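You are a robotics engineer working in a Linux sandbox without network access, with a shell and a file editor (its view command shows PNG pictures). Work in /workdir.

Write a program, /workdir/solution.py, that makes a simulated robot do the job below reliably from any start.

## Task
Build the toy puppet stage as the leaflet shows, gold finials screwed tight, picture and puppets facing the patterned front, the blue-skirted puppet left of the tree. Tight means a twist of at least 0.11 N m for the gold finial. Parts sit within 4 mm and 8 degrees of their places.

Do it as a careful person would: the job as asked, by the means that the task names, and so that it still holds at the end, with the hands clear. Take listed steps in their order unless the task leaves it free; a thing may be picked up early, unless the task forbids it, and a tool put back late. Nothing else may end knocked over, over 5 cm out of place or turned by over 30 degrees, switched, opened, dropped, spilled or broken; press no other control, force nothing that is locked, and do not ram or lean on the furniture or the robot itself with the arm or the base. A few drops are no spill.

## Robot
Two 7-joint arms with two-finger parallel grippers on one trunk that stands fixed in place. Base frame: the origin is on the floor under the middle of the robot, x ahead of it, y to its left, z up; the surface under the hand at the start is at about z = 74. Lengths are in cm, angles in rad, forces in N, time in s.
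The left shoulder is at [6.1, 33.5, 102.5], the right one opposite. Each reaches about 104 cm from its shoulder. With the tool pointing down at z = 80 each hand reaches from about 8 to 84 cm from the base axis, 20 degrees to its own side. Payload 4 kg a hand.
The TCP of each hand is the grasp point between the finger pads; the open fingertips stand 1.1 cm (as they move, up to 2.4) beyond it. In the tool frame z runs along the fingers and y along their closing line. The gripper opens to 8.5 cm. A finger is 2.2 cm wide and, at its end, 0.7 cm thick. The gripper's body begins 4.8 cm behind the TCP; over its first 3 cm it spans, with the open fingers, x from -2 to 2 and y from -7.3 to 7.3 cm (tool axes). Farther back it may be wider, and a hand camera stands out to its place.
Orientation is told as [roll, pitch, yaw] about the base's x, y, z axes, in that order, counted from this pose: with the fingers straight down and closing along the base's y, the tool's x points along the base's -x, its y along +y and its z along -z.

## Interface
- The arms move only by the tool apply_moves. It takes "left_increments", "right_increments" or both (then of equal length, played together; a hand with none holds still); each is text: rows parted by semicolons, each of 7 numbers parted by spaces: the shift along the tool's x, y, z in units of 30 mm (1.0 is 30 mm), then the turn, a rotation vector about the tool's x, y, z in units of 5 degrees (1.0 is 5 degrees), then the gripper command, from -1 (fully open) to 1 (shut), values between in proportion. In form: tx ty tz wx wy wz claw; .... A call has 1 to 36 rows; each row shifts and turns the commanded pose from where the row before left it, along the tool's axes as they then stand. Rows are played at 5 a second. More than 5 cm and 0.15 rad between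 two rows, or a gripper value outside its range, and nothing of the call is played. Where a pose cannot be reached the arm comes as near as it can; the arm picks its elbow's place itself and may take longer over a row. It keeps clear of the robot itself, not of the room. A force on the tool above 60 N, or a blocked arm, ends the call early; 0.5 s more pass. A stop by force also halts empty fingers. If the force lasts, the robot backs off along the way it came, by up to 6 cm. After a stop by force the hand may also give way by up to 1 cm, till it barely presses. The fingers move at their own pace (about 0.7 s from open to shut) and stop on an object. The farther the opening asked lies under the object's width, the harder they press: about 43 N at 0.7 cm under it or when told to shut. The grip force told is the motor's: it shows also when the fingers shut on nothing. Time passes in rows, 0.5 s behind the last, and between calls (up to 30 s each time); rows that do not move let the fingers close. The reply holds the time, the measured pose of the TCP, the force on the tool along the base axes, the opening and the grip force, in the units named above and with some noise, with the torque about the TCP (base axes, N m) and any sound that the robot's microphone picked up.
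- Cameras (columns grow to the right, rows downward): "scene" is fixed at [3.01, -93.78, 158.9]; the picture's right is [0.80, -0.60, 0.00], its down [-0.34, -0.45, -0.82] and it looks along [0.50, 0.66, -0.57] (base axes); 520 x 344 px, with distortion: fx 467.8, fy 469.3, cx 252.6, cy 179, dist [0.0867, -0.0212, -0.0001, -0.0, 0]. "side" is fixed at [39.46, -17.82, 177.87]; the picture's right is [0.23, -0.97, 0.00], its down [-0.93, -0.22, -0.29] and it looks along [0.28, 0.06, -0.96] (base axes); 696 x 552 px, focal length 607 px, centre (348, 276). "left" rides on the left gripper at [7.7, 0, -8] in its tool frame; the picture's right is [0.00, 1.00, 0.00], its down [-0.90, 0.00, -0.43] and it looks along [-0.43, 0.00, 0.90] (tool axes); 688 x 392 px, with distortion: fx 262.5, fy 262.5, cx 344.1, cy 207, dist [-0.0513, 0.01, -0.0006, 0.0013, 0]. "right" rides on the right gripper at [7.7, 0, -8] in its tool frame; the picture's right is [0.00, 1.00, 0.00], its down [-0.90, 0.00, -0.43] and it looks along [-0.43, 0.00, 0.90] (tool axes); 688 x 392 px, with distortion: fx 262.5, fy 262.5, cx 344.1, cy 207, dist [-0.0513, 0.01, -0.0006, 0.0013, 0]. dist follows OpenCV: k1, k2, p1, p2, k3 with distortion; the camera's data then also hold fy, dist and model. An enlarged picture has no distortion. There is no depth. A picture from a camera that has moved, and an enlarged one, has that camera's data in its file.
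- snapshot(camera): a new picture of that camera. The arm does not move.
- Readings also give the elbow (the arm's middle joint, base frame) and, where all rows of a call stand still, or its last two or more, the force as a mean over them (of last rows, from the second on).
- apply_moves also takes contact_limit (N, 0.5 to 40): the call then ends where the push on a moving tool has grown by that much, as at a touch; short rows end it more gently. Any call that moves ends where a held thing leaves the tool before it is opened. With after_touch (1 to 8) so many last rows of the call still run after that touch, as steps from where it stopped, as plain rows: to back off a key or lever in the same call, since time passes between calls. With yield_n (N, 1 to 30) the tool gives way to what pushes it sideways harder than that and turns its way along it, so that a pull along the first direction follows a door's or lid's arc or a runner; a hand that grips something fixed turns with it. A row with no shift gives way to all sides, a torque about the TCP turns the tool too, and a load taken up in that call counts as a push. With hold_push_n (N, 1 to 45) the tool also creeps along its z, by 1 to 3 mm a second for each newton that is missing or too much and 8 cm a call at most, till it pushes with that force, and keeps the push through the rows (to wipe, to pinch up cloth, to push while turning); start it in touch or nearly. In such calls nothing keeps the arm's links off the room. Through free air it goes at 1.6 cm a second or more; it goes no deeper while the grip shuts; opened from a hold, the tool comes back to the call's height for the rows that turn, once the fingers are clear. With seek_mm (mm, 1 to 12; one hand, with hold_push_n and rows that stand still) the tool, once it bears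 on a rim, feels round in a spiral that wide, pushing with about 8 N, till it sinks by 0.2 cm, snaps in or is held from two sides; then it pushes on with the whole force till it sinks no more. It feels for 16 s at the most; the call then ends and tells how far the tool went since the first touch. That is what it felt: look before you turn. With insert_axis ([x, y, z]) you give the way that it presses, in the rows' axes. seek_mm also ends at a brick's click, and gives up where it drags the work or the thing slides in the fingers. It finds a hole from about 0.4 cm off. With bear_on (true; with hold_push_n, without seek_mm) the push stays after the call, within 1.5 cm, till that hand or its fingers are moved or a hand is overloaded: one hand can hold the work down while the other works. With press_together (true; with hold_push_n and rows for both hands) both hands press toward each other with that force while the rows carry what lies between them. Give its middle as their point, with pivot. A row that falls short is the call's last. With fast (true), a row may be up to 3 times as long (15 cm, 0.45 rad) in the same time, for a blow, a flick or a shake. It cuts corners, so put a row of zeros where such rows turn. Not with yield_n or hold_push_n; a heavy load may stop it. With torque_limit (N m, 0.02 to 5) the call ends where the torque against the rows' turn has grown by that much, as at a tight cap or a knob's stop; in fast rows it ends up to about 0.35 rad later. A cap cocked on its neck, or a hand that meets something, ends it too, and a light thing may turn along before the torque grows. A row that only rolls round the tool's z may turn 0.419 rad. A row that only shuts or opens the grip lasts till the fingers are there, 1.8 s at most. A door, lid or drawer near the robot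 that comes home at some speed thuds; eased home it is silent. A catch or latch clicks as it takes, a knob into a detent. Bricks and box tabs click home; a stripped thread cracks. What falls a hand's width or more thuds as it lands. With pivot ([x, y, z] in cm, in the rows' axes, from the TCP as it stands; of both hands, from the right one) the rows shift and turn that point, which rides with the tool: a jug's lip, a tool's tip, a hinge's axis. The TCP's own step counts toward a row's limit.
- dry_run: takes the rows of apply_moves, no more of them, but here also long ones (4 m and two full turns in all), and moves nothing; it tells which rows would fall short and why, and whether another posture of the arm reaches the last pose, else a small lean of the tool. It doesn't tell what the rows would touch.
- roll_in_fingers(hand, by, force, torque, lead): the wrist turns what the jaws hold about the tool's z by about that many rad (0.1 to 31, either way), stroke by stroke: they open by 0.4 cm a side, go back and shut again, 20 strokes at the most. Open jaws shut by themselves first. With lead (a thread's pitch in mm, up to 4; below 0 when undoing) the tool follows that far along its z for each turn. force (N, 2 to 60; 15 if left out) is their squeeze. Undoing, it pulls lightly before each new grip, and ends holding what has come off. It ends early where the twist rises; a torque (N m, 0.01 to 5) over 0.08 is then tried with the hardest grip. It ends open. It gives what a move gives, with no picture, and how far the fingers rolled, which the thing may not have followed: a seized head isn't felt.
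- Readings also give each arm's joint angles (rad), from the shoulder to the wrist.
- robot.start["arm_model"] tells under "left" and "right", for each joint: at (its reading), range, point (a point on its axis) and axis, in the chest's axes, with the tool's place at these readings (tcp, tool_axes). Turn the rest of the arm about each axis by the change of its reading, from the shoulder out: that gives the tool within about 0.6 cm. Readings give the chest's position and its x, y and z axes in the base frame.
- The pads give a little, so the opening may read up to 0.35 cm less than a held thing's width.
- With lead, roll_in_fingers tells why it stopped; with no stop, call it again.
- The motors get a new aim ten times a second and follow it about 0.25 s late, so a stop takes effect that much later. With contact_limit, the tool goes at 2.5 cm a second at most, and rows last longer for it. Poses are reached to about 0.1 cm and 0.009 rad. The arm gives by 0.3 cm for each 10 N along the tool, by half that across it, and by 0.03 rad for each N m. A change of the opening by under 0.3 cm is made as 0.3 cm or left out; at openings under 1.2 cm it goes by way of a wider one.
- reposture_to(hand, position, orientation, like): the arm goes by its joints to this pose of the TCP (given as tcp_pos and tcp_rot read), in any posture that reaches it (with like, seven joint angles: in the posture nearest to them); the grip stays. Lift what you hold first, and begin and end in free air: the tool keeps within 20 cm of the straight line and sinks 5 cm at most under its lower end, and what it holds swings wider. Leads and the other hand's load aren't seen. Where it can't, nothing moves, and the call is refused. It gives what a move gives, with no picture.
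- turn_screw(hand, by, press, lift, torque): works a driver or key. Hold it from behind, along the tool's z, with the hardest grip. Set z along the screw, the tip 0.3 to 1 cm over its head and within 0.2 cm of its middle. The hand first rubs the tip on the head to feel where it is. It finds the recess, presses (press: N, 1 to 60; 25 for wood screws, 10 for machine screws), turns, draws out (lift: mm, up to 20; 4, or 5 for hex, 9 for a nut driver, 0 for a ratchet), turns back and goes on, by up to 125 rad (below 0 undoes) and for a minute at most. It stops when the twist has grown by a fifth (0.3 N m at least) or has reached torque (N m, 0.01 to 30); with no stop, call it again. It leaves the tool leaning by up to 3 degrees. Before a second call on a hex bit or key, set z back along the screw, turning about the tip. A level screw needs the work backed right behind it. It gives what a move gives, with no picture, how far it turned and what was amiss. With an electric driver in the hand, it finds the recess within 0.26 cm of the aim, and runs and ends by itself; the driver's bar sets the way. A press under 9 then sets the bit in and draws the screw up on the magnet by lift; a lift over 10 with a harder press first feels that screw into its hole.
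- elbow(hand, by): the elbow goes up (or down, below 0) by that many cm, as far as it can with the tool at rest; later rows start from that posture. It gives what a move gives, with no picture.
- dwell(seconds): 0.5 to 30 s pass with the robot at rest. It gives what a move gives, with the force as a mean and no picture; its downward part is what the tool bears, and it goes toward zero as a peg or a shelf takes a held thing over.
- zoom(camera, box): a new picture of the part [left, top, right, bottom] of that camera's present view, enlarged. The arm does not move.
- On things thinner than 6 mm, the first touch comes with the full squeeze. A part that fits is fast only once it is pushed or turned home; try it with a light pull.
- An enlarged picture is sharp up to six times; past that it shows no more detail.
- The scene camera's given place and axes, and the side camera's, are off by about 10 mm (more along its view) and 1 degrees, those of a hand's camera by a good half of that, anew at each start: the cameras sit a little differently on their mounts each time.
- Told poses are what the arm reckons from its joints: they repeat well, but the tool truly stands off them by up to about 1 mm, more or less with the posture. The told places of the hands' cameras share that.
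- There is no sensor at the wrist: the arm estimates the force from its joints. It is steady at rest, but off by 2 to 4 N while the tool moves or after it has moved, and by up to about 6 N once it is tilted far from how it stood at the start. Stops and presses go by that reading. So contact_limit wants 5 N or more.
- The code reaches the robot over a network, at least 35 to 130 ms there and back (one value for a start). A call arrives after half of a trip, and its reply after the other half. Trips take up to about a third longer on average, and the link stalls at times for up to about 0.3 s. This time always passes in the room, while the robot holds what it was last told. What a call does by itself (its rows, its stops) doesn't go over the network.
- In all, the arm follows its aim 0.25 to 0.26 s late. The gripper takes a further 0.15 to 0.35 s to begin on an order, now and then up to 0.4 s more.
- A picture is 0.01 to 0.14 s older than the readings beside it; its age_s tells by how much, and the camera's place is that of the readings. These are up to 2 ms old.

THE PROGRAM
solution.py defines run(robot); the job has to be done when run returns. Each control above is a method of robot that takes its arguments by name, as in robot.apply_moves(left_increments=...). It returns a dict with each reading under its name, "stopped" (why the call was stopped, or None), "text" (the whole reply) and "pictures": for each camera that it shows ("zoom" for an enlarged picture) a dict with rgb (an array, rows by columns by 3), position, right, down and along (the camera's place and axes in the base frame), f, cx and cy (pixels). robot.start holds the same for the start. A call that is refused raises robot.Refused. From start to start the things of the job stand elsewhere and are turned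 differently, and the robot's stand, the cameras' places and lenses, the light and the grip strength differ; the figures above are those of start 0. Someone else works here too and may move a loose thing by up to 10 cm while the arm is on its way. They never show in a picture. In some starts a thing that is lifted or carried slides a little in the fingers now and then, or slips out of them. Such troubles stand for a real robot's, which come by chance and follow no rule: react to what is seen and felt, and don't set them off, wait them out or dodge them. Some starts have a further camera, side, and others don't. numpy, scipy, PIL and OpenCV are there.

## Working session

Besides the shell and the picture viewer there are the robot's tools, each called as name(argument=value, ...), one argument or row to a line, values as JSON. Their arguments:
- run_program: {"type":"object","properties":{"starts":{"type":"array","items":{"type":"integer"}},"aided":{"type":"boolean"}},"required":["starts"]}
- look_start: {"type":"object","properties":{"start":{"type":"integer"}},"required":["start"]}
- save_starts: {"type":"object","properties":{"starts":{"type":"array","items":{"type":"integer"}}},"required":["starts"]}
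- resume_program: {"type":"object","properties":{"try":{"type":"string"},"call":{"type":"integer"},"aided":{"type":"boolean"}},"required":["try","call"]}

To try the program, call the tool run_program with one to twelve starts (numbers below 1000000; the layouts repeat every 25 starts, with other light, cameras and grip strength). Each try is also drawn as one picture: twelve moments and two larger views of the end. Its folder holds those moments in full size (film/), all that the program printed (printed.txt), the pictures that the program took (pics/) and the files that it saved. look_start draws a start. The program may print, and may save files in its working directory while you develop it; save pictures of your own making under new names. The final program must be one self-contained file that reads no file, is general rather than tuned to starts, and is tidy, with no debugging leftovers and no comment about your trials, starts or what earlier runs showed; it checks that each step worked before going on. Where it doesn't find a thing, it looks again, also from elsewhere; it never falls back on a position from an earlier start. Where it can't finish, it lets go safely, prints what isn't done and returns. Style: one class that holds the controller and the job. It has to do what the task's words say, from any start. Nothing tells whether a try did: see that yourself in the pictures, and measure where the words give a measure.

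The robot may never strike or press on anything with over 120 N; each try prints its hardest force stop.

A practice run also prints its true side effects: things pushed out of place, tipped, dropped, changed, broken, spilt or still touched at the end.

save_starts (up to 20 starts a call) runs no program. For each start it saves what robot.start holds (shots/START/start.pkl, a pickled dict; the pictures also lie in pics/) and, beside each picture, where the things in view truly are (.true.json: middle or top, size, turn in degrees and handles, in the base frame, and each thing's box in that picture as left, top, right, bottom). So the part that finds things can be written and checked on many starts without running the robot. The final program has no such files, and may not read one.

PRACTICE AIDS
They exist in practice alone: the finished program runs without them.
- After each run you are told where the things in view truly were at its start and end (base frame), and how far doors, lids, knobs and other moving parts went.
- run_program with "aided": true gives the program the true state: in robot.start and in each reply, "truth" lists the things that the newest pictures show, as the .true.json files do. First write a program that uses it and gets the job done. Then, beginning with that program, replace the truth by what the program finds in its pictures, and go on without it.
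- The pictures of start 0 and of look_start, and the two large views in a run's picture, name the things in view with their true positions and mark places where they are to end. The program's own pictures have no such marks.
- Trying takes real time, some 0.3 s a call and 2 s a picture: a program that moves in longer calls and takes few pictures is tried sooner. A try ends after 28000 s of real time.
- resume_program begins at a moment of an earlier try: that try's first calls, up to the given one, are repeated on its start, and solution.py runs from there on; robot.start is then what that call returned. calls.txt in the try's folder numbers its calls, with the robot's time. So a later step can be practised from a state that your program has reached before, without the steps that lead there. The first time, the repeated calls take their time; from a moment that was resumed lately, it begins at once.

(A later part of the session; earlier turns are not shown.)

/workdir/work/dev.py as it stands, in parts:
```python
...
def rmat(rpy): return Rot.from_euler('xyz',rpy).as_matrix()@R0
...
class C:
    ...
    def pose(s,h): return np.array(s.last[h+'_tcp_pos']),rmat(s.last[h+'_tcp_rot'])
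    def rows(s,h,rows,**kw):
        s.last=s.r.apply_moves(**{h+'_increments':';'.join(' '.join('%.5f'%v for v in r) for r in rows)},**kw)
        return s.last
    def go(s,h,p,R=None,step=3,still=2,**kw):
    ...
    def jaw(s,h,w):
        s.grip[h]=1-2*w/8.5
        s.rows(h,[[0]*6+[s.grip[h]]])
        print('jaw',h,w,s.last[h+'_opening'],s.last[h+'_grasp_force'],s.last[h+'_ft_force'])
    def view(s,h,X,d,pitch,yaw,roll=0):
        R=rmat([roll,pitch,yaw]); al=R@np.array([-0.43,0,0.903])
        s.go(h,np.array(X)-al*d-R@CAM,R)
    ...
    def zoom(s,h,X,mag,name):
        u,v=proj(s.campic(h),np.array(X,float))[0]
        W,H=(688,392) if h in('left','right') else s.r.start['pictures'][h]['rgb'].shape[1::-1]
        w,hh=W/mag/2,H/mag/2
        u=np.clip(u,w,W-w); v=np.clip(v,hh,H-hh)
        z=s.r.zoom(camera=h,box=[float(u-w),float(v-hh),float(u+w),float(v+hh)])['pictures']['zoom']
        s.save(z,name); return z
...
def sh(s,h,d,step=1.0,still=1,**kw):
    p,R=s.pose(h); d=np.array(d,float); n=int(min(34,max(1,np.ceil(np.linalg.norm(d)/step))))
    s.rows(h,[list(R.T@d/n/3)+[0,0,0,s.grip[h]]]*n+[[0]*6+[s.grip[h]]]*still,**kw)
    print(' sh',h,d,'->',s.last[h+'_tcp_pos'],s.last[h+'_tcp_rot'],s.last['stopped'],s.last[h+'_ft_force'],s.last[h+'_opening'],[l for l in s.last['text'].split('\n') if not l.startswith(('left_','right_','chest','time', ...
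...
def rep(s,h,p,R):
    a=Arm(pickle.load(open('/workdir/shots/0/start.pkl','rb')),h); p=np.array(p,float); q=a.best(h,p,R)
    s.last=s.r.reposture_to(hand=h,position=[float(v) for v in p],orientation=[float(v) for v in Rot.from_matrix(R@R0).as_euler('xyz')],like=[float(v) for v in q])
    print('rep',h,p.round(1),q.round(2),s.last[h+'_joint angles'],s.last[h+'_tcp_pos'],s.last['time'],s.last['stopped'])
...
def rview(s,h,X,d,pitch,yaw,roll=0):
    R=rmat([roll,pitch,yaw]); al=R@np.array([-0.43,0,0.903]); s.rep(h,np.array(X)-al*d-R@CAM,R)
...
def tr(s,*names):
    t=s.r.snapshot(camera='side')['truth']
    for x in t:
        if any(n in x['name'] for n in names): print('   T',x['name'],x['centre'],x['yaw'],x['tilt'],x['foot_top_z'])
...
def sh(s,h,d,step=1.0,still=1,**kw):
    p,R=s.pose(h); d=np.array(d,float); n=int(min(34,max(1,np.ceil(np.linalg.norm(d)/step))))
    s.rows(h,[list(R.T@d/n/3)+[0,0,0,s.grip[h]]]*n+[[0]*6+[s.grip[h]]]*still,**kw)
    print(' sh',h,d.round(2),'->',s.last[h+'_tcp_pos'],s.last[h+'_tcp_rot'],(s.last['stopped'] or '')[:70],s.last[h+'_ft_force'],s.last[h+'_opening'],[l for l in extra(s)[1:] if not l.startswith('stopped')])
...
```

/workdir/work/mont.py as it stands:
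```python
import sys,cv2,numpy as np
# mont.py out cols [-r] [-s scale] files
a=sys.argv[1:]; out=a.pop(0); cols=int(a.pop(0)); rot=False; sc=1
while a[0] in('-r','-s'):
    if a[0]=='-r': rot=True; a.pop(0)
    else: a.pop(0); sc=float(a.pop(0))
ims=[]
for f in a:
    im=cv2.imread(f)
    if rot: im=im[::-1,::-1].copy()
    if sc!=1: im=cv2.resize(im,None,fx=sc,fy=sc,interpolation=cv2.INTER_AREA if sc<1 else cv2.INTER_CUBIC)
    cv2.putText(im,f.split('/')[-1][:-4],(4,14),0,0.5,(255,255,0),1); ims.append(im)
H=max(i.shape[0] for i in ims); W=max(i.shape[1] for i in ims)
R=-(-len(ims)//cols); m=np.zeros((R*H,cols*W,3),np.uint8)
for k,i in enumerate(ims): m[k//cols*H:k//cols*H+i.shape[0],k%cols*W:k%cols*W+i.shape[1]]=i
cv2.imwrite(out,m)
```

View /workdir/work/m.png

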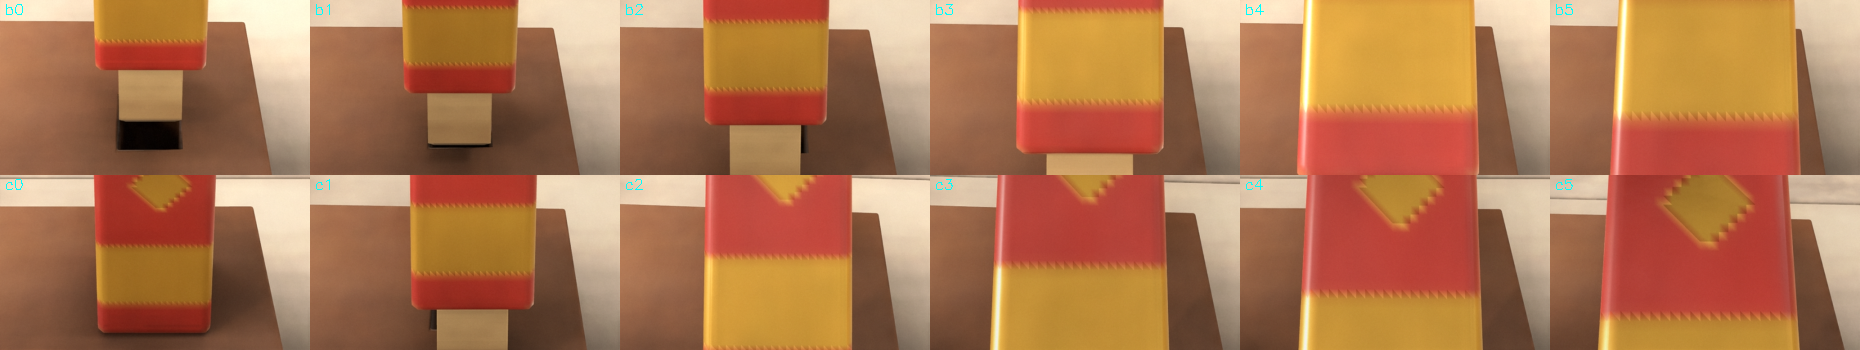

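```bash
cd /workdir; cat > solution.py <<'E'
import sys,os,time; sys.path.insert(0,'/workdir/work')
from dev import *
def run(robot):
    c=C(robot); 
    c.sh('left',[0,0,2]); L=[]
    for d,n in(([0,0,-.025],36),([.025,0,0],20),([0,0,0],4)):
        for i in range(n):
            p,R=c.pose('left'); c.rows('left',[list(R.T@np.array(d)/3)+[0,0,0,1]]); p,R=c.pose('left')
            print(d,p,c.last['left_tcp_rot'],np.degrees(c.last['left_joint angles']).round(2),c.last['left_ft_force'])
E
```

```text
(no output)
```

resume_program(
  try="007_start0",
  call=11,
  aided=true,
)

```text
start 0: the program ran to its end; ended at 89 s after 61 calls; force stops 0; side effects: stage post1 is still touched; picture: runs/009_start0/film.png
truly, at the start (base frame, cm): stage floor middle [67.5, -11.0, 75.2], turned -99.0 degrees; grooved stage post middle [82.1, 26.4, 84.2], turned -86.0 degrees; black trestle middle [72.1, 25.8, 77.4], turned -86.0 degrees; grooved stage post middle [82.7, 16.4, 84.2], turned 94.0 degrees; black trestle middle [72.7, 15.8, 77.4], turned -86.0 degrees; painted backdrop middle [73.1, -47.1, 81.8], turned -101.0 degrees; carved gable middle [54.9, -4.1, 76.7], turned -99.0 degrees; green banana trunk middle [49.6, -32.6, 75.4], turned -107.0 degrees; blue-skirted little puppet middle [61.1, -52.9, 79.7], turned -101.0 degrees; leaf-shaped tree middle [64.4, -36.2, 80.0], turned -101.0 degrees; red-faced little puppet middle [62.6, -44.5, 79.7], turned -101.0 degrees; gold finial middle [54.9, 29.1, 75.5], turned -133.0 degrees; gold finial middle [60.1, 14.7, 75.5], turned -102.0 degrees
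truly, at the end (base frame, cm): stage floor middle [67.5, -11.0, 75.2], turned -99.0 degrees; grooved stage post middle [82.1, 26.4, 84.2], turned -86.0 degrees; black trestle middle [72.1, 25.8, 77.4], turned -86.0 degrees; grooved stage post middle [70.3, -24.1, 87.8], turned 81.0 degrees; black trestle middle [72.7, 15.8, 77.4], turned -86.0 degrees; painted backdrop middle [73.1, -47.1, 81.8], turned -101.0 degrees; carved gable middle [54.9, -4.1, 76.7], turned -99.0 degrees; green banana trunk middle [49.6, -32.6, 75.4], turned -107.0 degrees; blue-skirted little puppet middle [61.1, -52.9, 79.7], turned -101.0 degrees; leaf-shaped tree middle [64.4, -36.2, 80.0], turned -101.0 degrees; red-faced little puppet middle [62.6, -44.5, 79.7], turned -101.0 degrees; gold finial middle [54.9, 29.1, 75.5], turned -133.0 degrees; gold finial middle [60.1, 14.7, 75.5], turned -102.0 degrees; stage leaflet middle [92.9, -14.6, 87.3], turned -98.0 degrees; figure holder middle [67.2, -45.9, 75.1], turned -101.0 degrees; green paint tin middle [96.6, -50.2, 76.5], turned -99.0 degrees
71  51.28  47.5  110.7 ] [0.1, -1.5, -0.5]
[0.025, 0, 0] [ 69.91 -24.2   89.51] [0.003, -0.798, -0.156] [ 49.68  65.49  -7.39  41.31  51.22  47.61 110.92] [0.4, 0.8, -0.5]
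[0.025, 0, 0] [ 69.91 -24.2   89.51] [0.003, -0.798, -0.156] [ 49.68  65.49  -7.28  41.31  51.22  47.61 110.92] [0.6, 0.7, -0.6]
[0.025, 0, 0] [ 69.91 -24.2   89.52] [0.003, -0.798, -0.156] [ 49.68  65.49  -7.28  41.31  51.22  47.61 110.92] [0.3, 0.9, -0.4]
[0.025, 0, 0] [ 69.96 -24.12  89.48] [0.003, -0.798, -0.157] [ 49.62  65.49  -7.28  41.42  51.22  47.5  110.92] [0.2, 0.2, 0.8]
[0.025, 0, 0] [ 70.04 -24.16  89.49] [0.002, -0.798, -0.156] [ 49.62  65.72  -7.39  40.91  51.11  47.73 111.21] [0.0, -0.2, -0.6]
[0.025, 0, 0] [ 70.04 -24.16  89.48] [0.003, -0.798, -0.156] [ 49.62  65.72  -7.39  41.02  51.11  47.73 111.21] [0.1, -0.2, -0.3]
[0.025, 0, 0] [ 70.04 -24.16  89.48] [0.003, -0.798, -0.156] [ 49.62  65.72  -7.39  41.02  51.11  47.73 111.21] [0.0, -0.2, -0.4]
[0.025, 0, 0] [ 70.04 -24.16  89.48] [0.003, -0.798, -0.156] [ 49.62  65.72  -7.39  41.02  51.11  47.73 111.21] [0.1, -0.3, -0.3]
[0.025, 0, 0] [ 70.13 -24.22  89.49] [0.002, -0.798, -0.156] [ 49.62  65.89  -7.51  40.51  50.99  47.9  111.5 ] [-0.8, 0.0, -1.4]
[0.025, 0, 0] [ 70.12 -24.21  89.52] [0.003, -0.798, -0.156] [ 49.62  65.78  -7.51  40.62  51.11  47.78 111.38] [0.2, -0.4, -1.1]
[0.025, 0, 0] [ 70.12 -24.21  89.51] [0.003, -0.798, -0.156] [ 49.62  65.78  -7.51  40.62  51.11  47.78 111.38] [0.1, -0.2, -1.0]
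[0.025, 0, 0] [ 70.27 -24.19  89.51] [0.002, -0.798, -0.156] [ 49.5   66.    -7.62  40.28  50.99  47.9  111.73] [-0.7, -1.0, -0.3]
[0.025, 0, 0] [ 70.26 -24.18  89.51] [0.003, -0.798, -0.156] [ 49.5   65.89  -7.62  40.28  50.99  47.9  111.73] [-0.6, -1.1, -0.2]
[0.025, 0, 0] [ 70.26 -24.19  89.52] [0.003, -0.798, -0.156] [ 49.5   65.89  -7.62  40.28  50.99  47.9  111.73] [-0.6, -1.0, -0.3]
[0.025, 0, 0] [ 70.26 -24.19  89.51] [0.003, -0.798, -0.156] [ 49.5   65.89  -7.62  40.28  50.99  47.9  111.73] [-0.6, -1.1, -0.3]
[0, 0, 0] [ 70.26 -24.19  89.52] [0.003, -0.798, -0.156] [ 49.5   65.89  -7.62  40.28  50.99  47.9  111.73] [-0.6, -1.0, -0.1]
[0, 0, 0] [ 70.26 -24.19  89.52] [0.003, -0.798, -0.156] [ 49.5   65.89  -7.62  40.28  50.99  47.9  111.73] [-0.7, -1.0, -0.2]
[0, 0, 0] [ 70.26 -24.19  89.52] [0.003, -0.798, -0.156] [ 49.5   65.89  -7.62  40.28  50.99  47.9  111.73] [-0.6, -1.2, -0.2]
[0, 0, 0] [ 70.26 -24.19  89.52] [0.003, -0.798, -0.156] [ 49.5   65.89  -7.62  40.28  50.99  47.9  111.73] [-0.7, -1.1, -0.2]
```

```bash
cd /workdir; cat runs/009*/printed.txt | cut -c1-200
```

```text
 sh left [0. 0. 2.] -> [69.72, -24.1, 90.55] [0.002, -0.798, -0.156]  [1.4, 0.0, -3.2] 2.0 []
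[0, 0, -0.025] [ 69.71 -24.09  90.51] [0.003, -0.798, -0.156] [ 49.68  64.57  -7.62  41.48  50.99  48.19 111.38] [1.5, 0.0, -3.0]
[0, 0, -0.025] [ 69.71 -24.09  90.51] [0.003, -0.798, -0.156] [ 49.68  64.57  -7.62  41.48  50.99  48.19 111.38] [1.5, 0.2, -3.1]
[0, 0, -0.025] [ 69.7  -24.09  90.42] [0.003, -0.798, -0.156] [ 49.68  64.57  -7.62  41.6   51.11  48.13 111.33] [0.8, 0.3, -2.4]
[0, 0, -0.025] [ 69.69 -24.09  90.41] [0.003, -0.798, -0.156] [ 49.68  64.57  -7.62  41.6   51.11  48.13 111.33] [0.7, 0.4, -2.4]
[0, 0, -0.025] [ 69.69 -24.1   90.42] [0.003, -0.798, -0.156] [ 49.68  64.57  -7.62  41.6   51.11  48.13 111.33] [0.6, 0.3, -2.3]
[0, 0, -0.025] [ 69.69 -24.09  90.42] [0.003, -0.798, -0.156] [ 49.68  64.57  -7.62  41.6   51.11  48.13 111.33] [0.7, 0.4, -2.3]
[0, 0, -0.025] [ 69.71 -24.1   90.29] [0.003, -0.798, -0.157] [ 49.68  64.69  -7.51  41.71  51.11  48.01 111.21] [2.1, -0.4, -0.9]
[0, 0, -0.025] [ 69.71 -24.1   90.3 ] [0.003, -0.798, -0.156] [ 49.68  64.69  -7.51  41.71  51.11  48.01 111.21] [2.0, -0.5, -0.9]
[0, 0, -0.025] [ 69.71 -24.1   90.3 ] [0.003, -0.798, -0.156] [ 49.68  64.69  -7.51  41.71  51.11  48.01 111.21] [2.1, -0.2, -0.9]
[0, 0, -0.025] [ 69.71 -24.1   90.3 ] [0.003, -0.798, -0.156] [ 49.68  64.69  -7.51  41.71  51.11  48.01 111.21] [1.9, -0.5, -0.9]
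[0, 0, -0.025] [ 69.71 -24.09  90.19] [0.003, -0.798, -0.157] [ 49.68  64.69  -7.51  41.71  51.11  47.9  111.1 ] [1.5, -1.1, 0.4]
[0, 0, -0.025] [ 69.7 -24.1  90.2] [0.003, -0.798, -0.156] [ 49.68  64.69  -7.51  41.71  51.11  47.9  111.1 ] [1.2, -1.0, 0.5]
[0, 0, -0.025] [ 69.7 -24.1  90.2] [0.003, -0.798, -0.156] [ 49.68  64.69  -7.51  41.71  51.11  47.9  111.1 ] [1.3, -0.8, 0.5]
[0, 0, -0.025] [ 69.7 -24.1  90.2] [0.003, -0.798, -0.156] [ 49.68  64.69  -7.51  41.71  51.11  47.9  111.1 ] [1.4, -0.8, 0.6]
[0, 0, -0.025] [ 69.71 -24.09  90.07] [0.003, -0.798, -0.157] [ 49.68  64.8   -7.39  41.83  51.22  47.78 110.98] [1.5, -0.8, -0.9]
[0, 0, -0.025] [ 69.71 -24.1   90.08] [0.003, -0.798, -0.156] [ 49.68  64.8   -7.39  41.83  51.22  47.78 110.98] [1.6, -1.0, -1.0]
[0, 0, -0.025] [ 69.71 -24.1   90.08] [0.003, -0.798, -0.156] [ 49.68  64.8   -7.39  41.83  51.22  47.78 110.98] [1.5, -0.8, -0.9]
[0, 0, -0.025] [ 69.71 -24.1   90.08] [0.003, -0.798, -0.156] [ 49.68  64.8   -7.39  41.83  51.22  47.78 110.98] [1.2, -0.9, -0.8]
[0, 0, -0.025] [ 69.69 -24.09  89.93] [0.003, -0.798, -0.157] [ 49.68  64.92  -7.39  41.88  51.22  47.73 110.92] [1.5, -1.0, 1.1]
[0, 0, -0.025] [ 69.69 -24.09  89.95] [0.003, -0.798, -0.156] [ 49.68  64.92  -7.39  41.88  51.22  47.73 110.92] [1.2, -1.0, 1.0]
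[0, 0, -0.025] [ 69.69 -24.1   89.95] [0.003, -0.798, -0.156] [ 49.68  64.92  -7.39  41.88  51.22  47.73 110.92] [1.4, -1.1, 1.2]
[0, 0, -0.025] [ 69.69 -24.09  89.95] [0.003, -0.798, -0.156] [ 49.68  64.92  -7.39  41.88  51.22  47.73 110.92] [1.4, -0.9, 1.0]
[0, 0, -0.025] [ 69.72 -24.08  89.86] [0.003, -0.798, -0.157] [ 49.79  64.92  -7.28  41.88  51.28  47.61 110.81] [1.4, -0.7, -0.8]
[0, 0, -0.025] [ 69.71 -24.08  89.87] [0.003, -0.798, -0.156] [ 49.68  64.92  -7.28  41.88  51.22  47.61 110.81] [1.4, -0.7, -0.5]
[0, 0, -0.025] [ 69.71 -24.08  89.87] [0.003, -0.798, -0.156] [ 49.68  64.92  -7.28  41.88  51.22  47.61 110.81] [1.4, -0.4, -0.7]
[0, 0, -0.025] [ 69.71 -24.08  89.87] [0.003, -0.798, -0.156] [ 49.68  64.92  -7.28  41.88  51.22  47.61 110.81] [1.2, -0.5, -0.8]
[0, 0, -0.025] [ 69.72 -24.1   89.74] [0.003, -0.798, -0.157] [ 49.79  64.97  -7.28  42.    51.28  47.5  110.7 ] [1.2, -0.5, 0.0]
[0, 0, -0.025] [ 69.72 -24.1   89.76] [0.003, -0.798, -0.156] [ 49.79  64.97  -7.28  42.    51.28  47.5  110.7 ] [1.1, -0.5, 0.0]
[0, 0, -0.025] [ 69.72 -24.1   89.76] [0.003, -0.798, -0.156] [ 49.79  64.97  -7.28  42.    51.28  47.5  110.7 ] [1.2, -0.5, 0.0]
[0, 0, -0.025] [ 69.72 -24.11  89.71] [0.002, -0.798, -0.156] [ 49.79  64.97  -7.28  42.    51.28  47.5  110.58] [0.4, -1.0, 0.3]
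[0, 0, -0.025] [ 69.73 -24.09  89.63] [0.003, -0.798, -0.157] [ 49.79  65.09  -7.22  42.    51.28  47.38 110.58] [0.8, -1.6, 0.5]
[0, 0, -0.025] [ 69.73 -24.09  89.64] [0.003, -0.798, -0.156] [ 49.79  65.09  -7.22  42.    51.28  47.38 110.58] [0.8, -1.5, 0.5]
[0, 0, -0.025] [ 69.73 -24.09  89.64] [0.003, -0.798, -0.157] [ 49.79  65.09  -7.22  42.    51.28  47.38 110.58] [1.0, -1.4, 0.4]
[0, 0, -0.025] [ 69.74 -24.06  89.53] [0.003, -0.798, -0.156] [ 49.79  65.09  -7.22  42.11  51.39  47.33 110.52] [-0.2, -0.4, 0.0]
[0, 0, -0.025] [ 69.73 -24.05  89.52] [0.003, -0.798, -0.157] [ 49.79  65.09  -7.22  42.11  51.39  47.33 110.52] [-0.2, -0.4, -0.2]
[0, 0, -0.025] [ 69.73 -24.06  89.53] [0.003, -0.798, -0.157] [ 49.79  65.09  -7.22  42.11  51.39  47.33 110.52] [-0.3, -0.4, -0.3]
[0.025, 0, 0] [ 69.73 -24.06  89.53] [0.003, -0.798, -0.156] [ 49.79  65.09  -7.22  42.11  51.39  47.33 110.52] [-0.1, -0.3, -0.2]
[0.025, 0, 0] [ 69.82 -24.14  89.51] [0.003, -0.798, -0.156] [ 49.68  65.32  -7.28  41.71  51.28  47.5  110.7 ] [0.2, -1.6, -0.5]
[0.025, 0, 0] [ 69.82 -24.14  89.51] [0.003, -0.798, -0.157] [ 49.68  65.32  -7.28  41.71  51.28  47.5  110.7 ] [0.2, -1.6, -0.3]
[0.025, 0, 0] [ 69.82 -24.14  89.52] [0.003, -0.798, -0.156] [ 49.68  65.32  -7.28  41.71  51.28  47.5  110.7 ] [0.2, -1.6, -0.3]
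[0.025, 0, 0] [ 69.82 -24.14  89.52] [0.003, -0.798, -0.157] [ 49.68  65.32  -7.28  41.71  51.28  47.5  110.7 ] [0.1, -1.5, -0.5]
[0.025, 0, 0] [ 69.91 -24.2   89.51] [0.003, -0.798, -0.156] [ 49.68  65.49  -7.39  41.31  51.22  47.61 110.92] [0.4, 0.8, -0.5]
[0.025, 0, 0] [ 69.91 -24.2   89.51] [0.003, -0.798, -0.156] [ 49.68  65.49  -7.28  41.31  51.22  47.61 110.92] [0.6, 0.7, -0.6]
[0.025, 0, 0] [ 69.91 -24.2   89.52] [0.003, -0.798, -0.156] [ 49.68  65.49  -7.28  41.31  51.22  47.61 110.92] [0.3, 0.9, -0.4]
[0.025, 0, 0] [ 69.96 -24.12  89.48] [0.003, -0.798, -0.157] [ 49.62  65.49  -7.28  41.42  51.22  47.5  110.92] [0.2, 0.2, 0.8]
[0.025, 0, 0] [ 70.04 -24.16  89.49] [0.002, -0.798, -0.156] [ 49.62  65.72  -7.39  40.91  51.11  47.73 111.21] [0.0, -0.2, -0.6]
[0.025, 0, 0] [ 70.04 -24.16  89.48] [0.003, -0.798, -0.156] [ 49.62  65.72  -7.39  41.02  51.11  47.73 111.21] [0.1, -0.2, -0.3]
[0.025, 0, 0] [ 70.04 -24.16  89.48] [0.003, -0.798, -0.156] [ 49.62  65.72  -7.39  41.02  51.11  47.73 111.21] [0.0, -0.2, -0.4]
[0.025, 0, 0] [ 70.04 -24.16  89.48] [0.003, -0.798, -0.156] [ 49.62  65.72  -7.39  41.02  51.11  47.73 111.21] [0.1, -0.3, -0.3]
[0.025, 0, 0] [ 70.13 -24.22  89.49] [0.002, -0.798, -0.156] [ 49.62  65.89  -7.51  40.51  50.99  47.9  111.5 ] [-0.8, 0.0, -1.4]
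[0.025, 0, 0] [ 70.12 -24.21  89.52] [0.003, -0.798, -0.156] [ 49.62  65.78  -7.51  40.62  51.11  47.78 111.38] [0.2, -0.4, -1.1]
[0.025, 0, 0] [ 70.12 -24.21  89.51] [0.003, -0.798, -0.156] [ 49.62  65.78  -7.51  40.62  51.11  47.78 111.38] [0.1, -0.2, -1.0]
[0.025, 0, 0] [ 70.27 -24.19  89.51] [0.002, -0.798, -0.156] [ 49.5   66.    -7.62  40.28  50.99  47.9  111.73] [-0.7, -1.0, -0.3]
[0.025, 0, 0] [ 70.26 -24.18  89.51] [0.003, -0.798, -0.156] [ 49.5   65.89  -7.62  40.28  50.99  47.9  111.73] [-0.6, -1.1, -0.2]
[0.025, 0, 0] [ 70.26 -24.19  89.52] [0.003, -0.798, -0.156] [ 49.5   65.89  -7.62  40.28  50.99  47.9  111.73] [-0.6, -1.0, -0.3]
[0.025, 0, 0] [ 70.26 -24.19  89.51] [0.003, -0.798, -0.156] [ 49.5   65.89  -7.62  40.28  50.99  47.9  111.73] [-0.6, -1.1, -0.3]
[0, 0, 0] [ 70.26 -24.19  89.52] [0.003, -0.798, -0.156] [ 49.5   65.89  -7.62  40.28  50.99  47.9  111.73] [-0.6, -1.0, -0.1]
[0, 0, 0] [ 70.26 -24.19  89.52] [0.003, -0.798, -0.156] [ 49.5   65.89  -7.62  40.28  50.99  47.9  111.73] [-0.7, -1.0, -0.2]
[0, 0, 0] [ 70.26 -24.19  89.52] [0.003, -0.798, -0.156] [ 49.5   65.89  -7.62  40.28  50.99  47.9  111.73] [-0.6, -1.2, -0.2]
[0, 0, 0] [ 70.26 -24.19  89.52] [0.003, -0.798, -0.156] [ 49.5   65.89  -7.62  40.28  50.99  47.9  111.73] [-0.7, -1.1, -0.2]
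```

```bash
cd /workdir; cat > solution.py <<'E'
import sys,os,time; sys.path.insert(0,'/workdir/work')
from dev import *
def run(robot):
    c=C(robot); D=np.radians
    # top views
    c.rview('left',[82.7,16.4,91.2],17,0.62,np.pi); c.zoom('left',[82.7,16.4,91.2],6,'post_top')
    c.view('left',[72.7,15.8,80.4],17,0.5,np.pi); c.zoom('left',[72.7,15.8,80.4],4,'trestle_top')
    c.view('left',[60.1,14.7,76],15,0.44,np.pi); c.zoom('left',[60.1,14.7,75.3],6,'finial_top')
    c.view('left',[56.9,8.2,76],15,0.44,np.pi); c.zoom('left',[56.9,8.2,75.6],5,'gable_top')
    c.go('left',[55,15,100],rmat([0,0,np.pi/2]))
    c.go('left',[55,15,100],rmat([0,0,0]))
    Q=np.array([56,8,100.])
    c.rview('right',Q+[0,0,-3],24,-1.13,D(55))
    def show(name,dz,mags=(3.5,)):
        c.go('left',Q,rmat([0,0,D(55)]));
        for m in mags: c.zoom('right',Q+[0,0,dz],m,f'{name}_a{m}')
        c.zoom('left',Q+[0,0,dz],2.5,f'{name}_own')
        c.go('left',Q,rmat([0,0,D(145)]));
        for m in mags: c.zoom('right',Q+[0,0,dz],m,f'{name}_b{m}')
    # trestle
    c.jaw('left',4); R=rmat([0,-.3,D(4)]); P=np.array([72.7,15.8,80.])
    c.go('left',P+[0,0,8],R); c.go('left',P,R,step=1.5); c.jaw('left',0); c.sh('left',[0,0,3],step=.5); c.sh('left',[0,0,8],step=2)
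    for y,n in((55,'a'),(145,'b')):
        c.go('left',Q,rmat([0,-.3,D(y)])); c.zoom('right',Q+[0,0,-3],4,'trestle_'+n); c.zoom('left',Q+[0,0,-4],2.5,'trestle_own')
    c.go('left',[55,25,90],rmat([0,-.3,0])); c.go('left',[48,25,80],rmat([0,-.3,0])); c.jaw('left',5); c.sh('left',[0,0,10],step=2)
    # finial
    P=np.array([60.1,14.7,76.6]); R=rmat([0,0,0]); c.go('left',P+[0,0,8],R); c.go('left',P,R,step=1.5); c.zoom('left',P+[0,0,-1.5],3,'finial_pre'); c.jaw('left',0); c.sh('left',[0,0,8],step=1); c.zoom('left',c.pose('left')[0]+[0,0,-1.5],3,'finial_own')
    c.go('left',Q,rmat([0,0,D(55)])); c.zoom('right',Q+[0,0,-1.5],6,'finial_a')
    c.go('left',Q,rmat([0,-1.3,D(55-180+360-90)])) if 0 else None
    c.go('left',Q+[0,0,-2],rmat([0,1.0,D(55)])); c.zoom('right',c.pose('left')[0]+c.pose('left')[1][:,2]*2.5,6,'finial_under')
    c.go('left',P+[0,0,12],R); c.go('left',P+[0,0,.1],R,step=1); c.jaw('left',5); c.sh('left',[0,0,20],step=3)
    # right hand things
    Q=np.array([56,-12,102.])
    c.rep('right',[52,-35,102],rmat([0,0,D(-100)]))
    c.rview('left',Q+[0,0,-5],27,-1.13,D(-55))
    for name,P,w in(('blue',[61.1,-52.9,84.],4.5),('tree',[64.4,-36.2,85.],3),('red',[62.6,-44.5,84],4.5)):
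        P=np.array(P); y0=-101 if name=='tree' else -11; R=rmat([0,0,D(y0)]); c.jaw('right',w)
        c.go('right',P+[0,0,14],R); c.go('right',P,R,step=1.5); c.jaw('right',0); c.sh('right',[0,0,3],step=.5); c.sh('right',[0,0,12],step=2)
        for y,n in((125-360+180,'a'),(-145,'b')):
            c.go('right',Q,rmat([0,0,D(y)])); c.zoom('left',Q+[0,0,-4.5],3,f'{name}_{n}'); c.zoom('left',Q+[0,0,-8.5],6,f'{name}_{n}_tip')
        c.zoom('right',Q+[0,0,-6],2.5,f'{name}_own'); c.tr(name)
        c.go('right',P+[0,0,14],R); c.go('right',P+[0,0,2.2],R,step=1.5); c.sh('right',[0,0,-2.5],step=.2,contact_limit=5); c.jaw('right',w); c.sh('right',[0,0,14],step=2); c.tr(name)
E
```

```text
(no output)
```

run_program(
  starts=[0],
  aided=true,
)

```text
start 0: the program ran to its end; ended at 218 s after 103 calls; force stops 0; side effects: stage trestle1 on the floor; picture: runs/010_start0/film.png
truly, at the start (base frame, cm): stage floor middle [67.5, -11.0, 75.2], turned -99.0 degrees; grooved stage post middle [82.1, 26.4, 84.2], turned -86.0 degrees; black trestle middle [72.1, 25.8, 77.4], turned -86.0 degrees; grooved stage post middle [82.7, 16.4, 84.2], turned 94.0 degrees; black trestle middle [72.7, 15.8, 77.4], turned -86.0 degrees; painted backdrop middle [73.1, -47.1, 81.8], turned -101.0 degrees; carved gable middle [54.9, -4.1, 76.7], turned -99.0 degrees; green banana trunk middle [49.6, -32.6, 75.4], turned -107.0 degrees; blue-skirted little puppet middle [61.1, -52.9, 79.7], turned -101.0 degrees; leaf-shaped tree middle [64.4, -36.2, 80.0], turned -101.0 degrees; red-faced little puppet middle [62.6, -44.5, 79.7], turned -101.0 degrees; gold finial middle [54.9, 29.1, 75.5], turned -133.0 degrees; gold finial middle [60.1, 14.7, 75.5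], turned -102.0 degrees
truly, at the end (base frame, cm): stage floor middle [67.5, -11.0, 75.2], turned -99.0 degrees; grooved stage post middle [82.1, 26.4, 84.2], turned -86.0 degrees; black trestle middle [72.1, 25.8, 77.4], turned -86.0 degrees; grooved stage post middle [82.7, 16.4, 84.2], turned 94.0 degrees; black trestle middle [-96.6, 33.8, 2.2], turned 62.0 degrees; painted backdrop middle [73.1, -47.1, 81.8], turned -101.0 degrees; carved gable middle [54.9, -4.1, 76.7], turned -99.0 degrees; green banana trunk middle [49.6, -32.6, 75.4], turned -107.0 degrees; blue-skirted little puppet middle [61.1, -52.9, 79.7], turned -104.0 degrees; leaf-shaped tree middle [64.4, -36.2, 80.0], turned -101.0 degrees; red-faced little puppet middle [62.6, -44.5, 79.7], turned -103.0 degrees; gold finial middle [54.9, 29.1, 75.5], turned -133.0 degrees; gold finial middle [60.0, 14.8, 75.5], turned -102.0 degrees; figure holder middle [67.2, -45.9, 75.1], turned -101.0 degrees; yellow paint tin middle [93.1, -56.3, 76.5], turned -59.0 degrees; green paint tin middle [96.6, -50.2, 76.5], turned -99.0 degrees
66] None [-1.4, -0.1, 1.1] 3.04 
right [ 64.4 -36.2  85. ] -> [64.44, -36.17, 85.03] [-0.004, 0.002, -1.765] None [0.5, -0.6, 0.8] 3.04 
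jaw right 0 0.61 41.1 [0.0, -0.6, 1.0]
 sh right [0. 0. 3.] -> [64.49, -36.18, 88.05] [0.005, -0.002, -1.765]  [0.3, -0.5, 1.4] 0.61 []
 sh right [ 0.  0. 12.] -> [64.49, -36.22, 100.05] [0.005, -0.002, -1.765]  [0.0, -0.3, 0.8] 0.61 []
right [ 56. -12. 102.] -> [55.91, -12.02, 102.02] [0.002, 0.002, -0.958] None [0.7, -1.3, 1.6] 0.61 
right [ 56. -12. 102.] -> [56.02, -11.98, 102.1] [0.002, 0.002, -2.527] None [0.2, -0.8, 0.3] 0.61 
   T leaf-shaped tree [56.0, -12.0, 95.4] -145.0 0 [89.8, 101.0]
right [ 64.4 -36.2  99. ] -> [64.38, -36.23, 98.86] [-0.003, 0.002, -1.766] None [-0.2, -0.4, 1.1] 0.61 
right [ 64.4 -36.2  87.2] -> [64.37, -36.22, 87.22] [0.002, -0.002, -1.758] None [0.2, -0.8, 1.6] 0.61 
 sh right [ 0.   0.  -2.5] -> [64.39, -36.23, 86.72] [0.002, -0.002, -1.758] stopped in row 6 (right hand): the force on the tool changed by as muc [-0.1, -0.5, 2.2] 0.61 []
jaw right 3 2.99 0.1 [0.0, -0.5, 2.0]
 sh right [ 0.  0. 14.] -> [64.36, -36.17, 100.72] [0.002, -0.002, -1.758]  [-0.4, -0.1, 1.0] 2.99 []
   T leaf-shaped tree [64.4, -36.2, 80.0] -101.0 0 [74.4, 85.6]
jaw right 4.5 4.47 0.0 [-0.4, -0.2, 0.9]
right [ 62.6 -44.5  98. ] -> [62.54, -44.53, 98.01] [0.001, 0.0, -0.196] None [-0.1, -0.2, 1.9] 4.47 
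right [ 62.6 -44.5  84. ] -> [62.61, -44.53, 84.03] [0.001, 0.0, -0.196] None [0.0, -1.3, 1.7] 4.47 
jaw right 0 1.97 42.2 [0.0, -1.3, 1.5]
 sh right [0. 0. 3.] -> [62.59, -44.54, 87.05] [-0.003, 0.002, -0.187]  [-0.5, -0.4, 0.9] 1.97 []
 sh right [ 0.  0. 12.] -> [62.66, -44.53, 99.09] [-0.003, 0.002, -0.187]  [-0.1, -0.3, 1.0] 1.88 []
right [ 56. -12. 102.] -> [56.16, -12.05, 102.0] [0.002, 0.004, -0.96] None [-0.9, -0.8, 1.2] 1.88 
right [ 56. -12. 102.] -> [56.02, -12.0, 102.0] [0.0, 0.002, -2.531] None [-0.3, -0.7, 0.6] 1.88 
   T red-faced little puppet [56.0, -12.0, 97.8] 123.0 0 [92.5, 103.1]
right [ 62.6 -44.5  98. ] -> [62.43, -44.51, 98.03] [-0.002, 0.002, -0.199] None [-0.7, -1.5, 1.6] 1.88 
right [ 62.6 -44.5  86.2] -> [62.57, -44.46, 86.19] [-0.002, 0.004, -0.19] None [-1.0, -1.0, 1.7] 1.88 
 sh right [ 0.   0.  -2.5] -> [62.56, -44.51, 83.89] [-0.003, 0.004, -0.19]  [-1.6, -1.2, 3.8] 1.88 []
jaw right 4.5 4.55 0.0 [-1.5, -1.1, 1.3]
 sh right [ 0.  0. 14.] -> [62.5, -44.44, 97.8] [-0.003, 0.002, -0.19]  [-0.4, -0.1, 0.5] 4.55 []
   T red-faced little puppet [62.6, -44.5, 79.7] -103.0 0 [74.4, 85.0]
```

```bash
cd /workdir; cat runs/010*/printed.txt | cut -c1-200 | grep -E "jaw|T |sh right|rep|Trace|Err"; cd runs/010*; ls *.png;  python3 ../../work/mont.py /workdir/work/m.png 3 -r post_top.png trestle_top.png finial_top.png gable_top.png trestle_a.png trestle_b.png trestle_own.png finial_pre.png finial_own.png finial_a.png finial_under.png
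```

```text
rep left [78.1 16.4 97. ] [ 0.06  0.76 -0.49  1.24  0.82  0.73 -0.83] [0.068, 0.764, -0.45, 1.232, 0.784, 0.717, -0.791] [78.07, 16.46, 97.0] 10.4 None
rep right [ 48.3  -3.  100.5] [-0.6   0.67 -1.26  2.37  0.02 -0.46 -2.44] [-0.597, 0.723, -1.25, 2.346, 0.017, -0.459, -2.386] [48.26, -3.05, 100.45] 38.7 None
jaw left 4 4.0 0.0 [2.5, -0.8, -0.5]
jaw left 0 1.39 43.3 [0.4, -0.1, -0.4]
jaw left 5 4.99 0.1 [1.1, -0.6, 0.0]
jaw left 0 2.52 42.9 [0.4, -1.1, 0.5]
jaw left 5 4.99 0.1 [0.4, 0.7, 0.6]
rep right [ 52. -35. 102.] [-0.49  0.45 -0.71  1.46  0.3   1.33  1.16] [-0.483, 0.469, -0.689, 1.445, 0.304, 1.332, 1.173] [51.98, -34.94, 102.05] 101.7 None
rep left [ 46.5   1.5 100.5] [-0.54  0.66 -1.28  2.4  -0.09 -0.53 -2.38] [-0.541, 0.721, -1.271, 2.381, -0.091, -0.529, -2.321] [46.53, 1.54, 100.45] 115.5 None
jaw right 4.5 4.52 0.0 [-0.3, -0.9, 1.0]
jaw right 0 1.97 43.1 [0.0, -0.5, 1.4]
 sh right [0. 0. 3.] -> [61.1, -52.94, 86.93] [-0.004, 0.004, -0.19]  [-1.5, 0.3, 0.9] 1.97 []
 sh right [ 0.  0. 12.] -> [61.04, -52.94, 98.98] [-0.004, 0.004, -0.189]  [-0.1, -1.0, 0.4] 1.97 []
   T blue-skirted little puppet [56.0, -12.0, 97.8] 124.0 1 [92.4, 103.1]
 sh right [ 0.   0.  -2.5] -> [61.12, -52.97, 83.83] [-0.002, 0.002, -0.194]  [-1.2, -0.9, 4.5] 1.88 []
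jaw right 4.5 4.55 0.1 [-0.6, -1.0, 1.8]
 sh right [ 0.  0. 14.] -> [61.04, -52.95, 97.7] [-0.002, 0.0, -0.194]  [-0.9, -0.1, 1.9] 4.55 []
   T blue-skirted little puppet [61.1, -52.9, 79.7] -104.0 0 [74.4, 85.0]
jaw right 3 3.04 0.1 [-0.8, -0.2, 1.8]
jaw right 0 0.61 41.1 [0.0, -0.6, 1.0]
 sh right [0. 0. 3.] -> [64.49, -36.18, 88.05] [0.005, -0.002, -1.765]  [0.3, -0.5, 1.4] 0.61 []
 sh right [ 0.  0. 12.] -> [64.49, -36.22, 100.05] [0.005, -0.002, -1.765]  [0.0, -0.3, 0.8] 0.61 []
   T leaf-shaped tree [56.0, -12.0, 95.4] -145.0 0 [89.8, 101.0]
 sh right [ 0.   0.  -2.5] -> [64.39, -36.23, 86.72] [0.002, -0.002, -1.758] stopped in row 6 (right hand): the force on the tool changed by as muc [-0.1, -0.5, 2.2] 0.61 []
jaw right 3 2.99 0.1 [0.0, -0.5, 2.0]
 sh right [ 0.  0. 14.] -> [64.36, -36.17, 100.72] [0.002, -0.002, -1.758]  [-0.4, -0.1, 1.0] 2.99 []
   T leaf-shaped tree [64.4, -36.2, 80.0] -101.0 0 [74.4, 85.6]
jaw right 4.5 4.47 0.0 [-0.4, -0.2, 0.9]
jaw right 0 1.97 42.2 [0.0, -1.3, 1.5]
 sh right [0. 0. 3.] -> [62.59, -44.54, 87.05] [-0.003, 0.002, -0.187]  [-0.5, -0.4, 0.9] 1.97 []
 sh right [ 0.  0. 12.] -> [62.66, -44.53, 99.09] [-0.003, 0.002, -0.187]  [-0.1, -0.3, 1.0] 1.88 []
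   T red-faced little puppet [56.0, -12.0, 97.8] 123.0 0 [92.5, 103.1]
 sh right [ 0.   0.  -2.5] -> [62.56, -44.51, 83.89] [-0.003, 0.004, -0.19]  [-1.6, -1.2, 3.8] 1.88 []
jaw right 4.5 4.55 0.0 [-1.5, -1.1, 1.3]
 sh right [ 0.  0. 14.] -> [62.5, -44.44, 97.8] [-0.003, 0.002, -0.19]  [-0.4, -0.1, 0.5] 4.55 []
   T red-faced little puppet [62.6, -44.5, 79.7] -103.0 0 [74.4, 85.0]
blue_a.png
blue_a_tip.png
blue_b.png
blue_b_tip.png
blue_own.png
film.png
finial_a.png
finial_own.png
finial_pre.png
finial_top.png
finial_under.png
gable_top.png
post_top.png
red_a.png
red_a_tip.png
red_b.png
red_b_tip.png
red_own.png
tree_a.png
tree_a_tip.png
tree_b.png
tree_b_tip.png
tree_own.png
trestle_a.png
trestle_b.png
trestle_own.png
trestle_top.png
```

View /workdir/work/m.png

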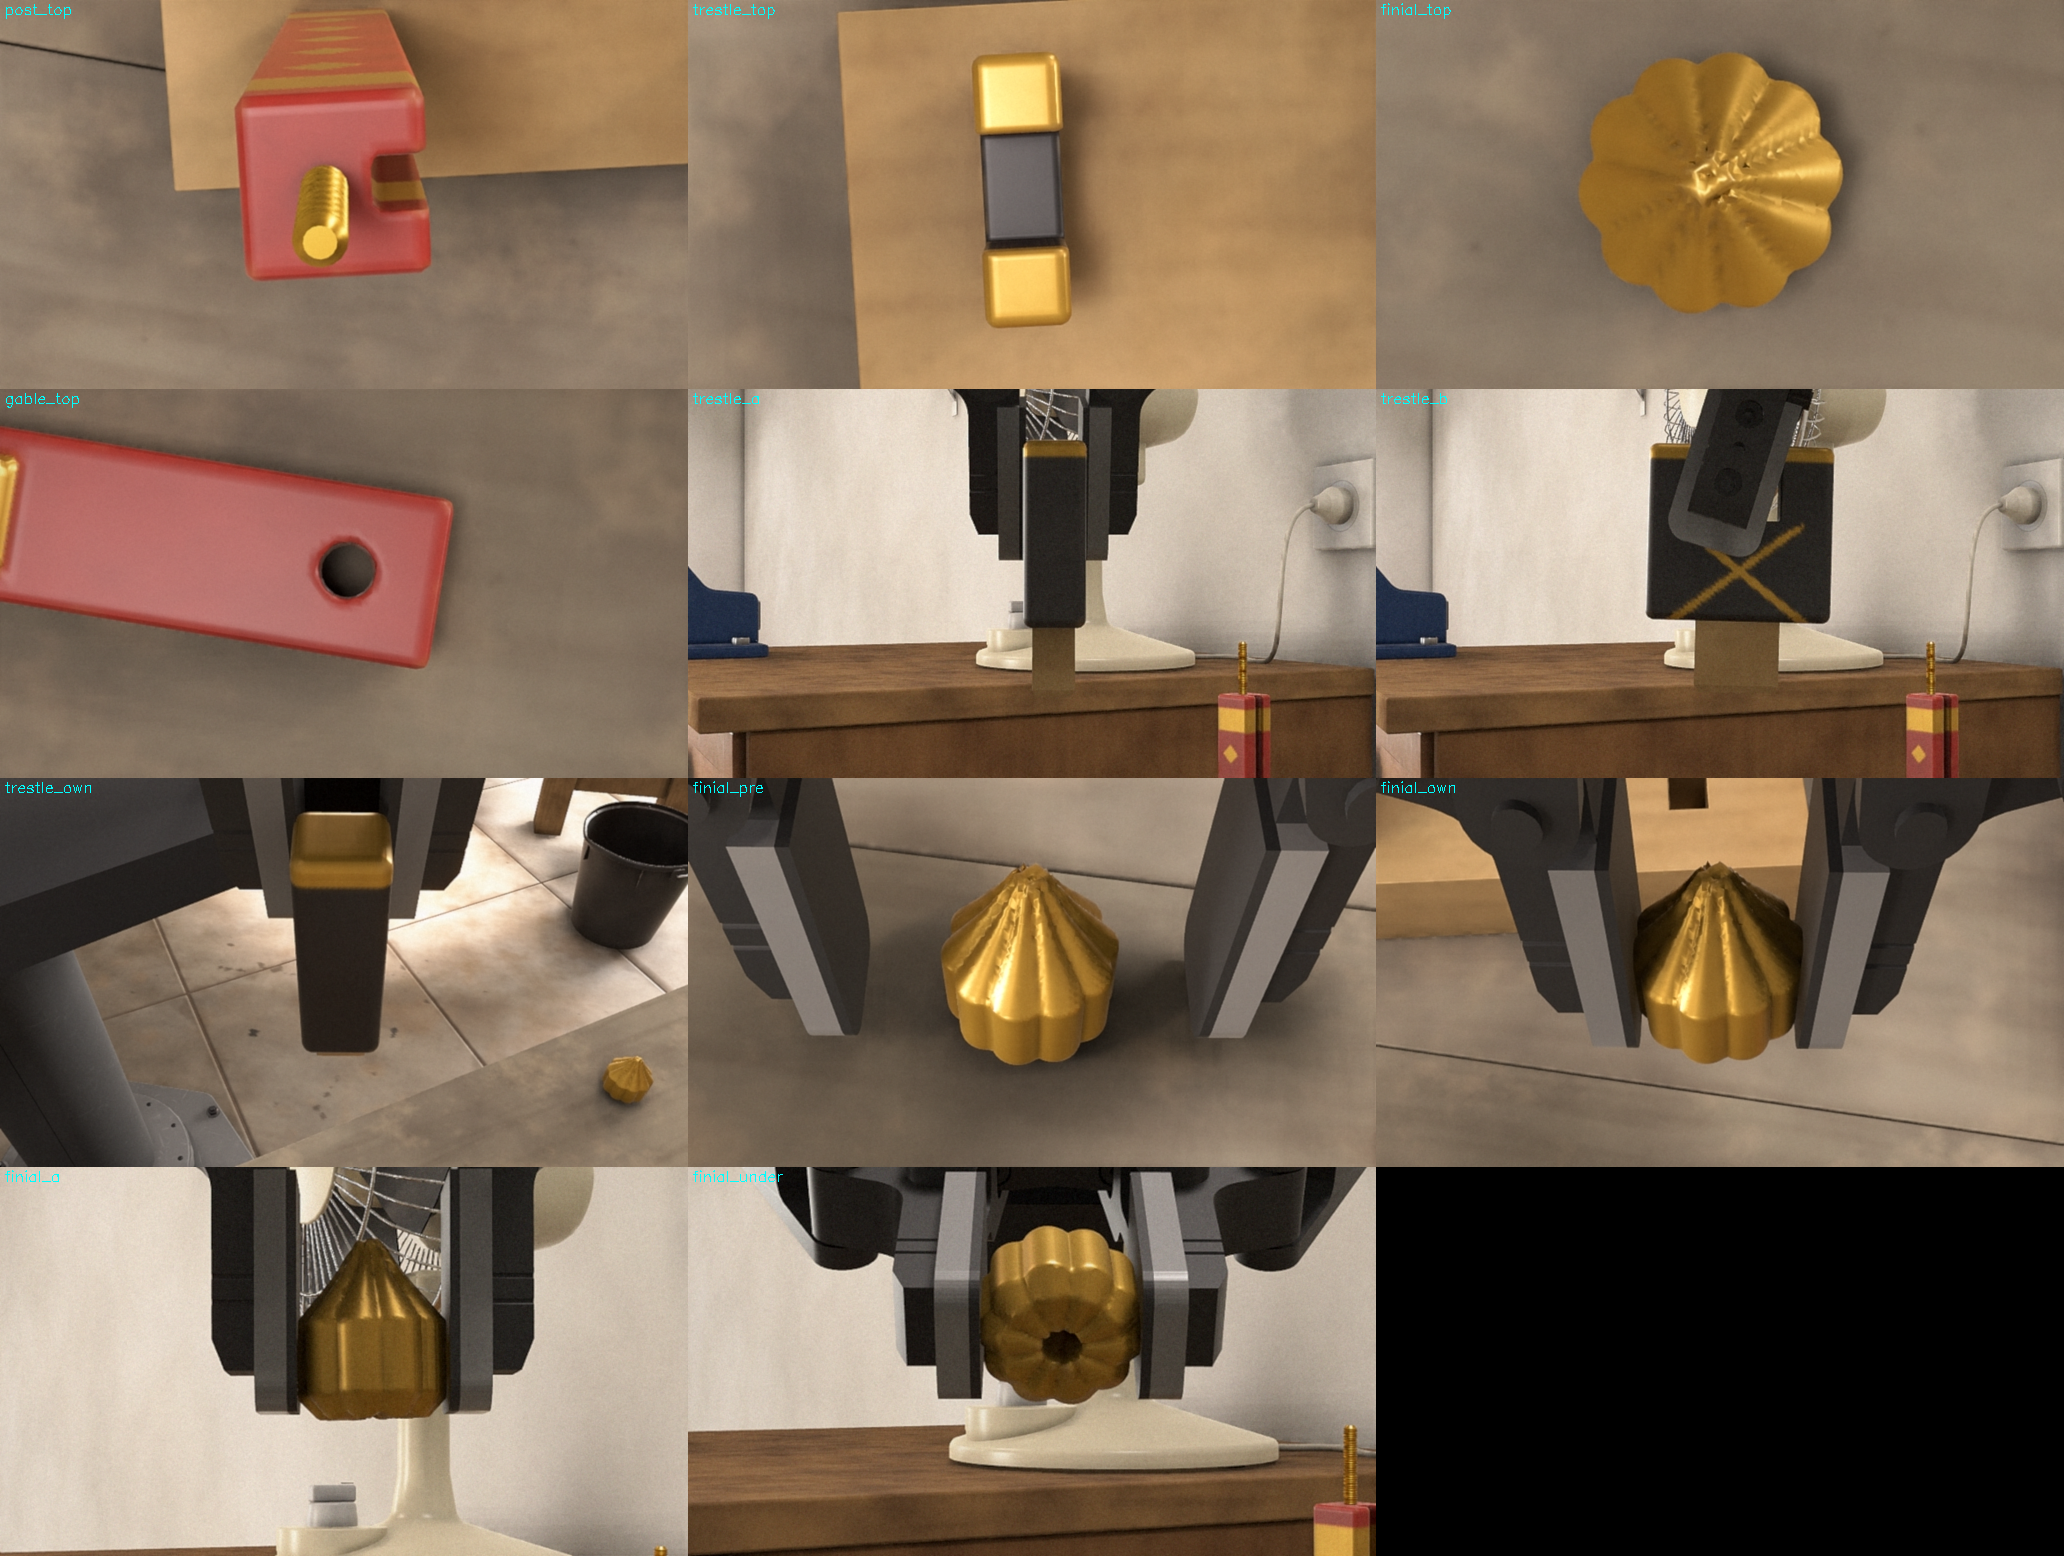

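```bash
cd /workdir/runs/010*; python3 ../../work/mont.py /workdir/work/m.png 3 -r blue_a.png blue_b.png blue_own.png blue_a_tip.png blue_b_tip.png red_b.png tree_a.png tree_b.png tree_own.png tree_a_tip.png tree_b_tip.png red_a.png
```

```text
(no output)
```

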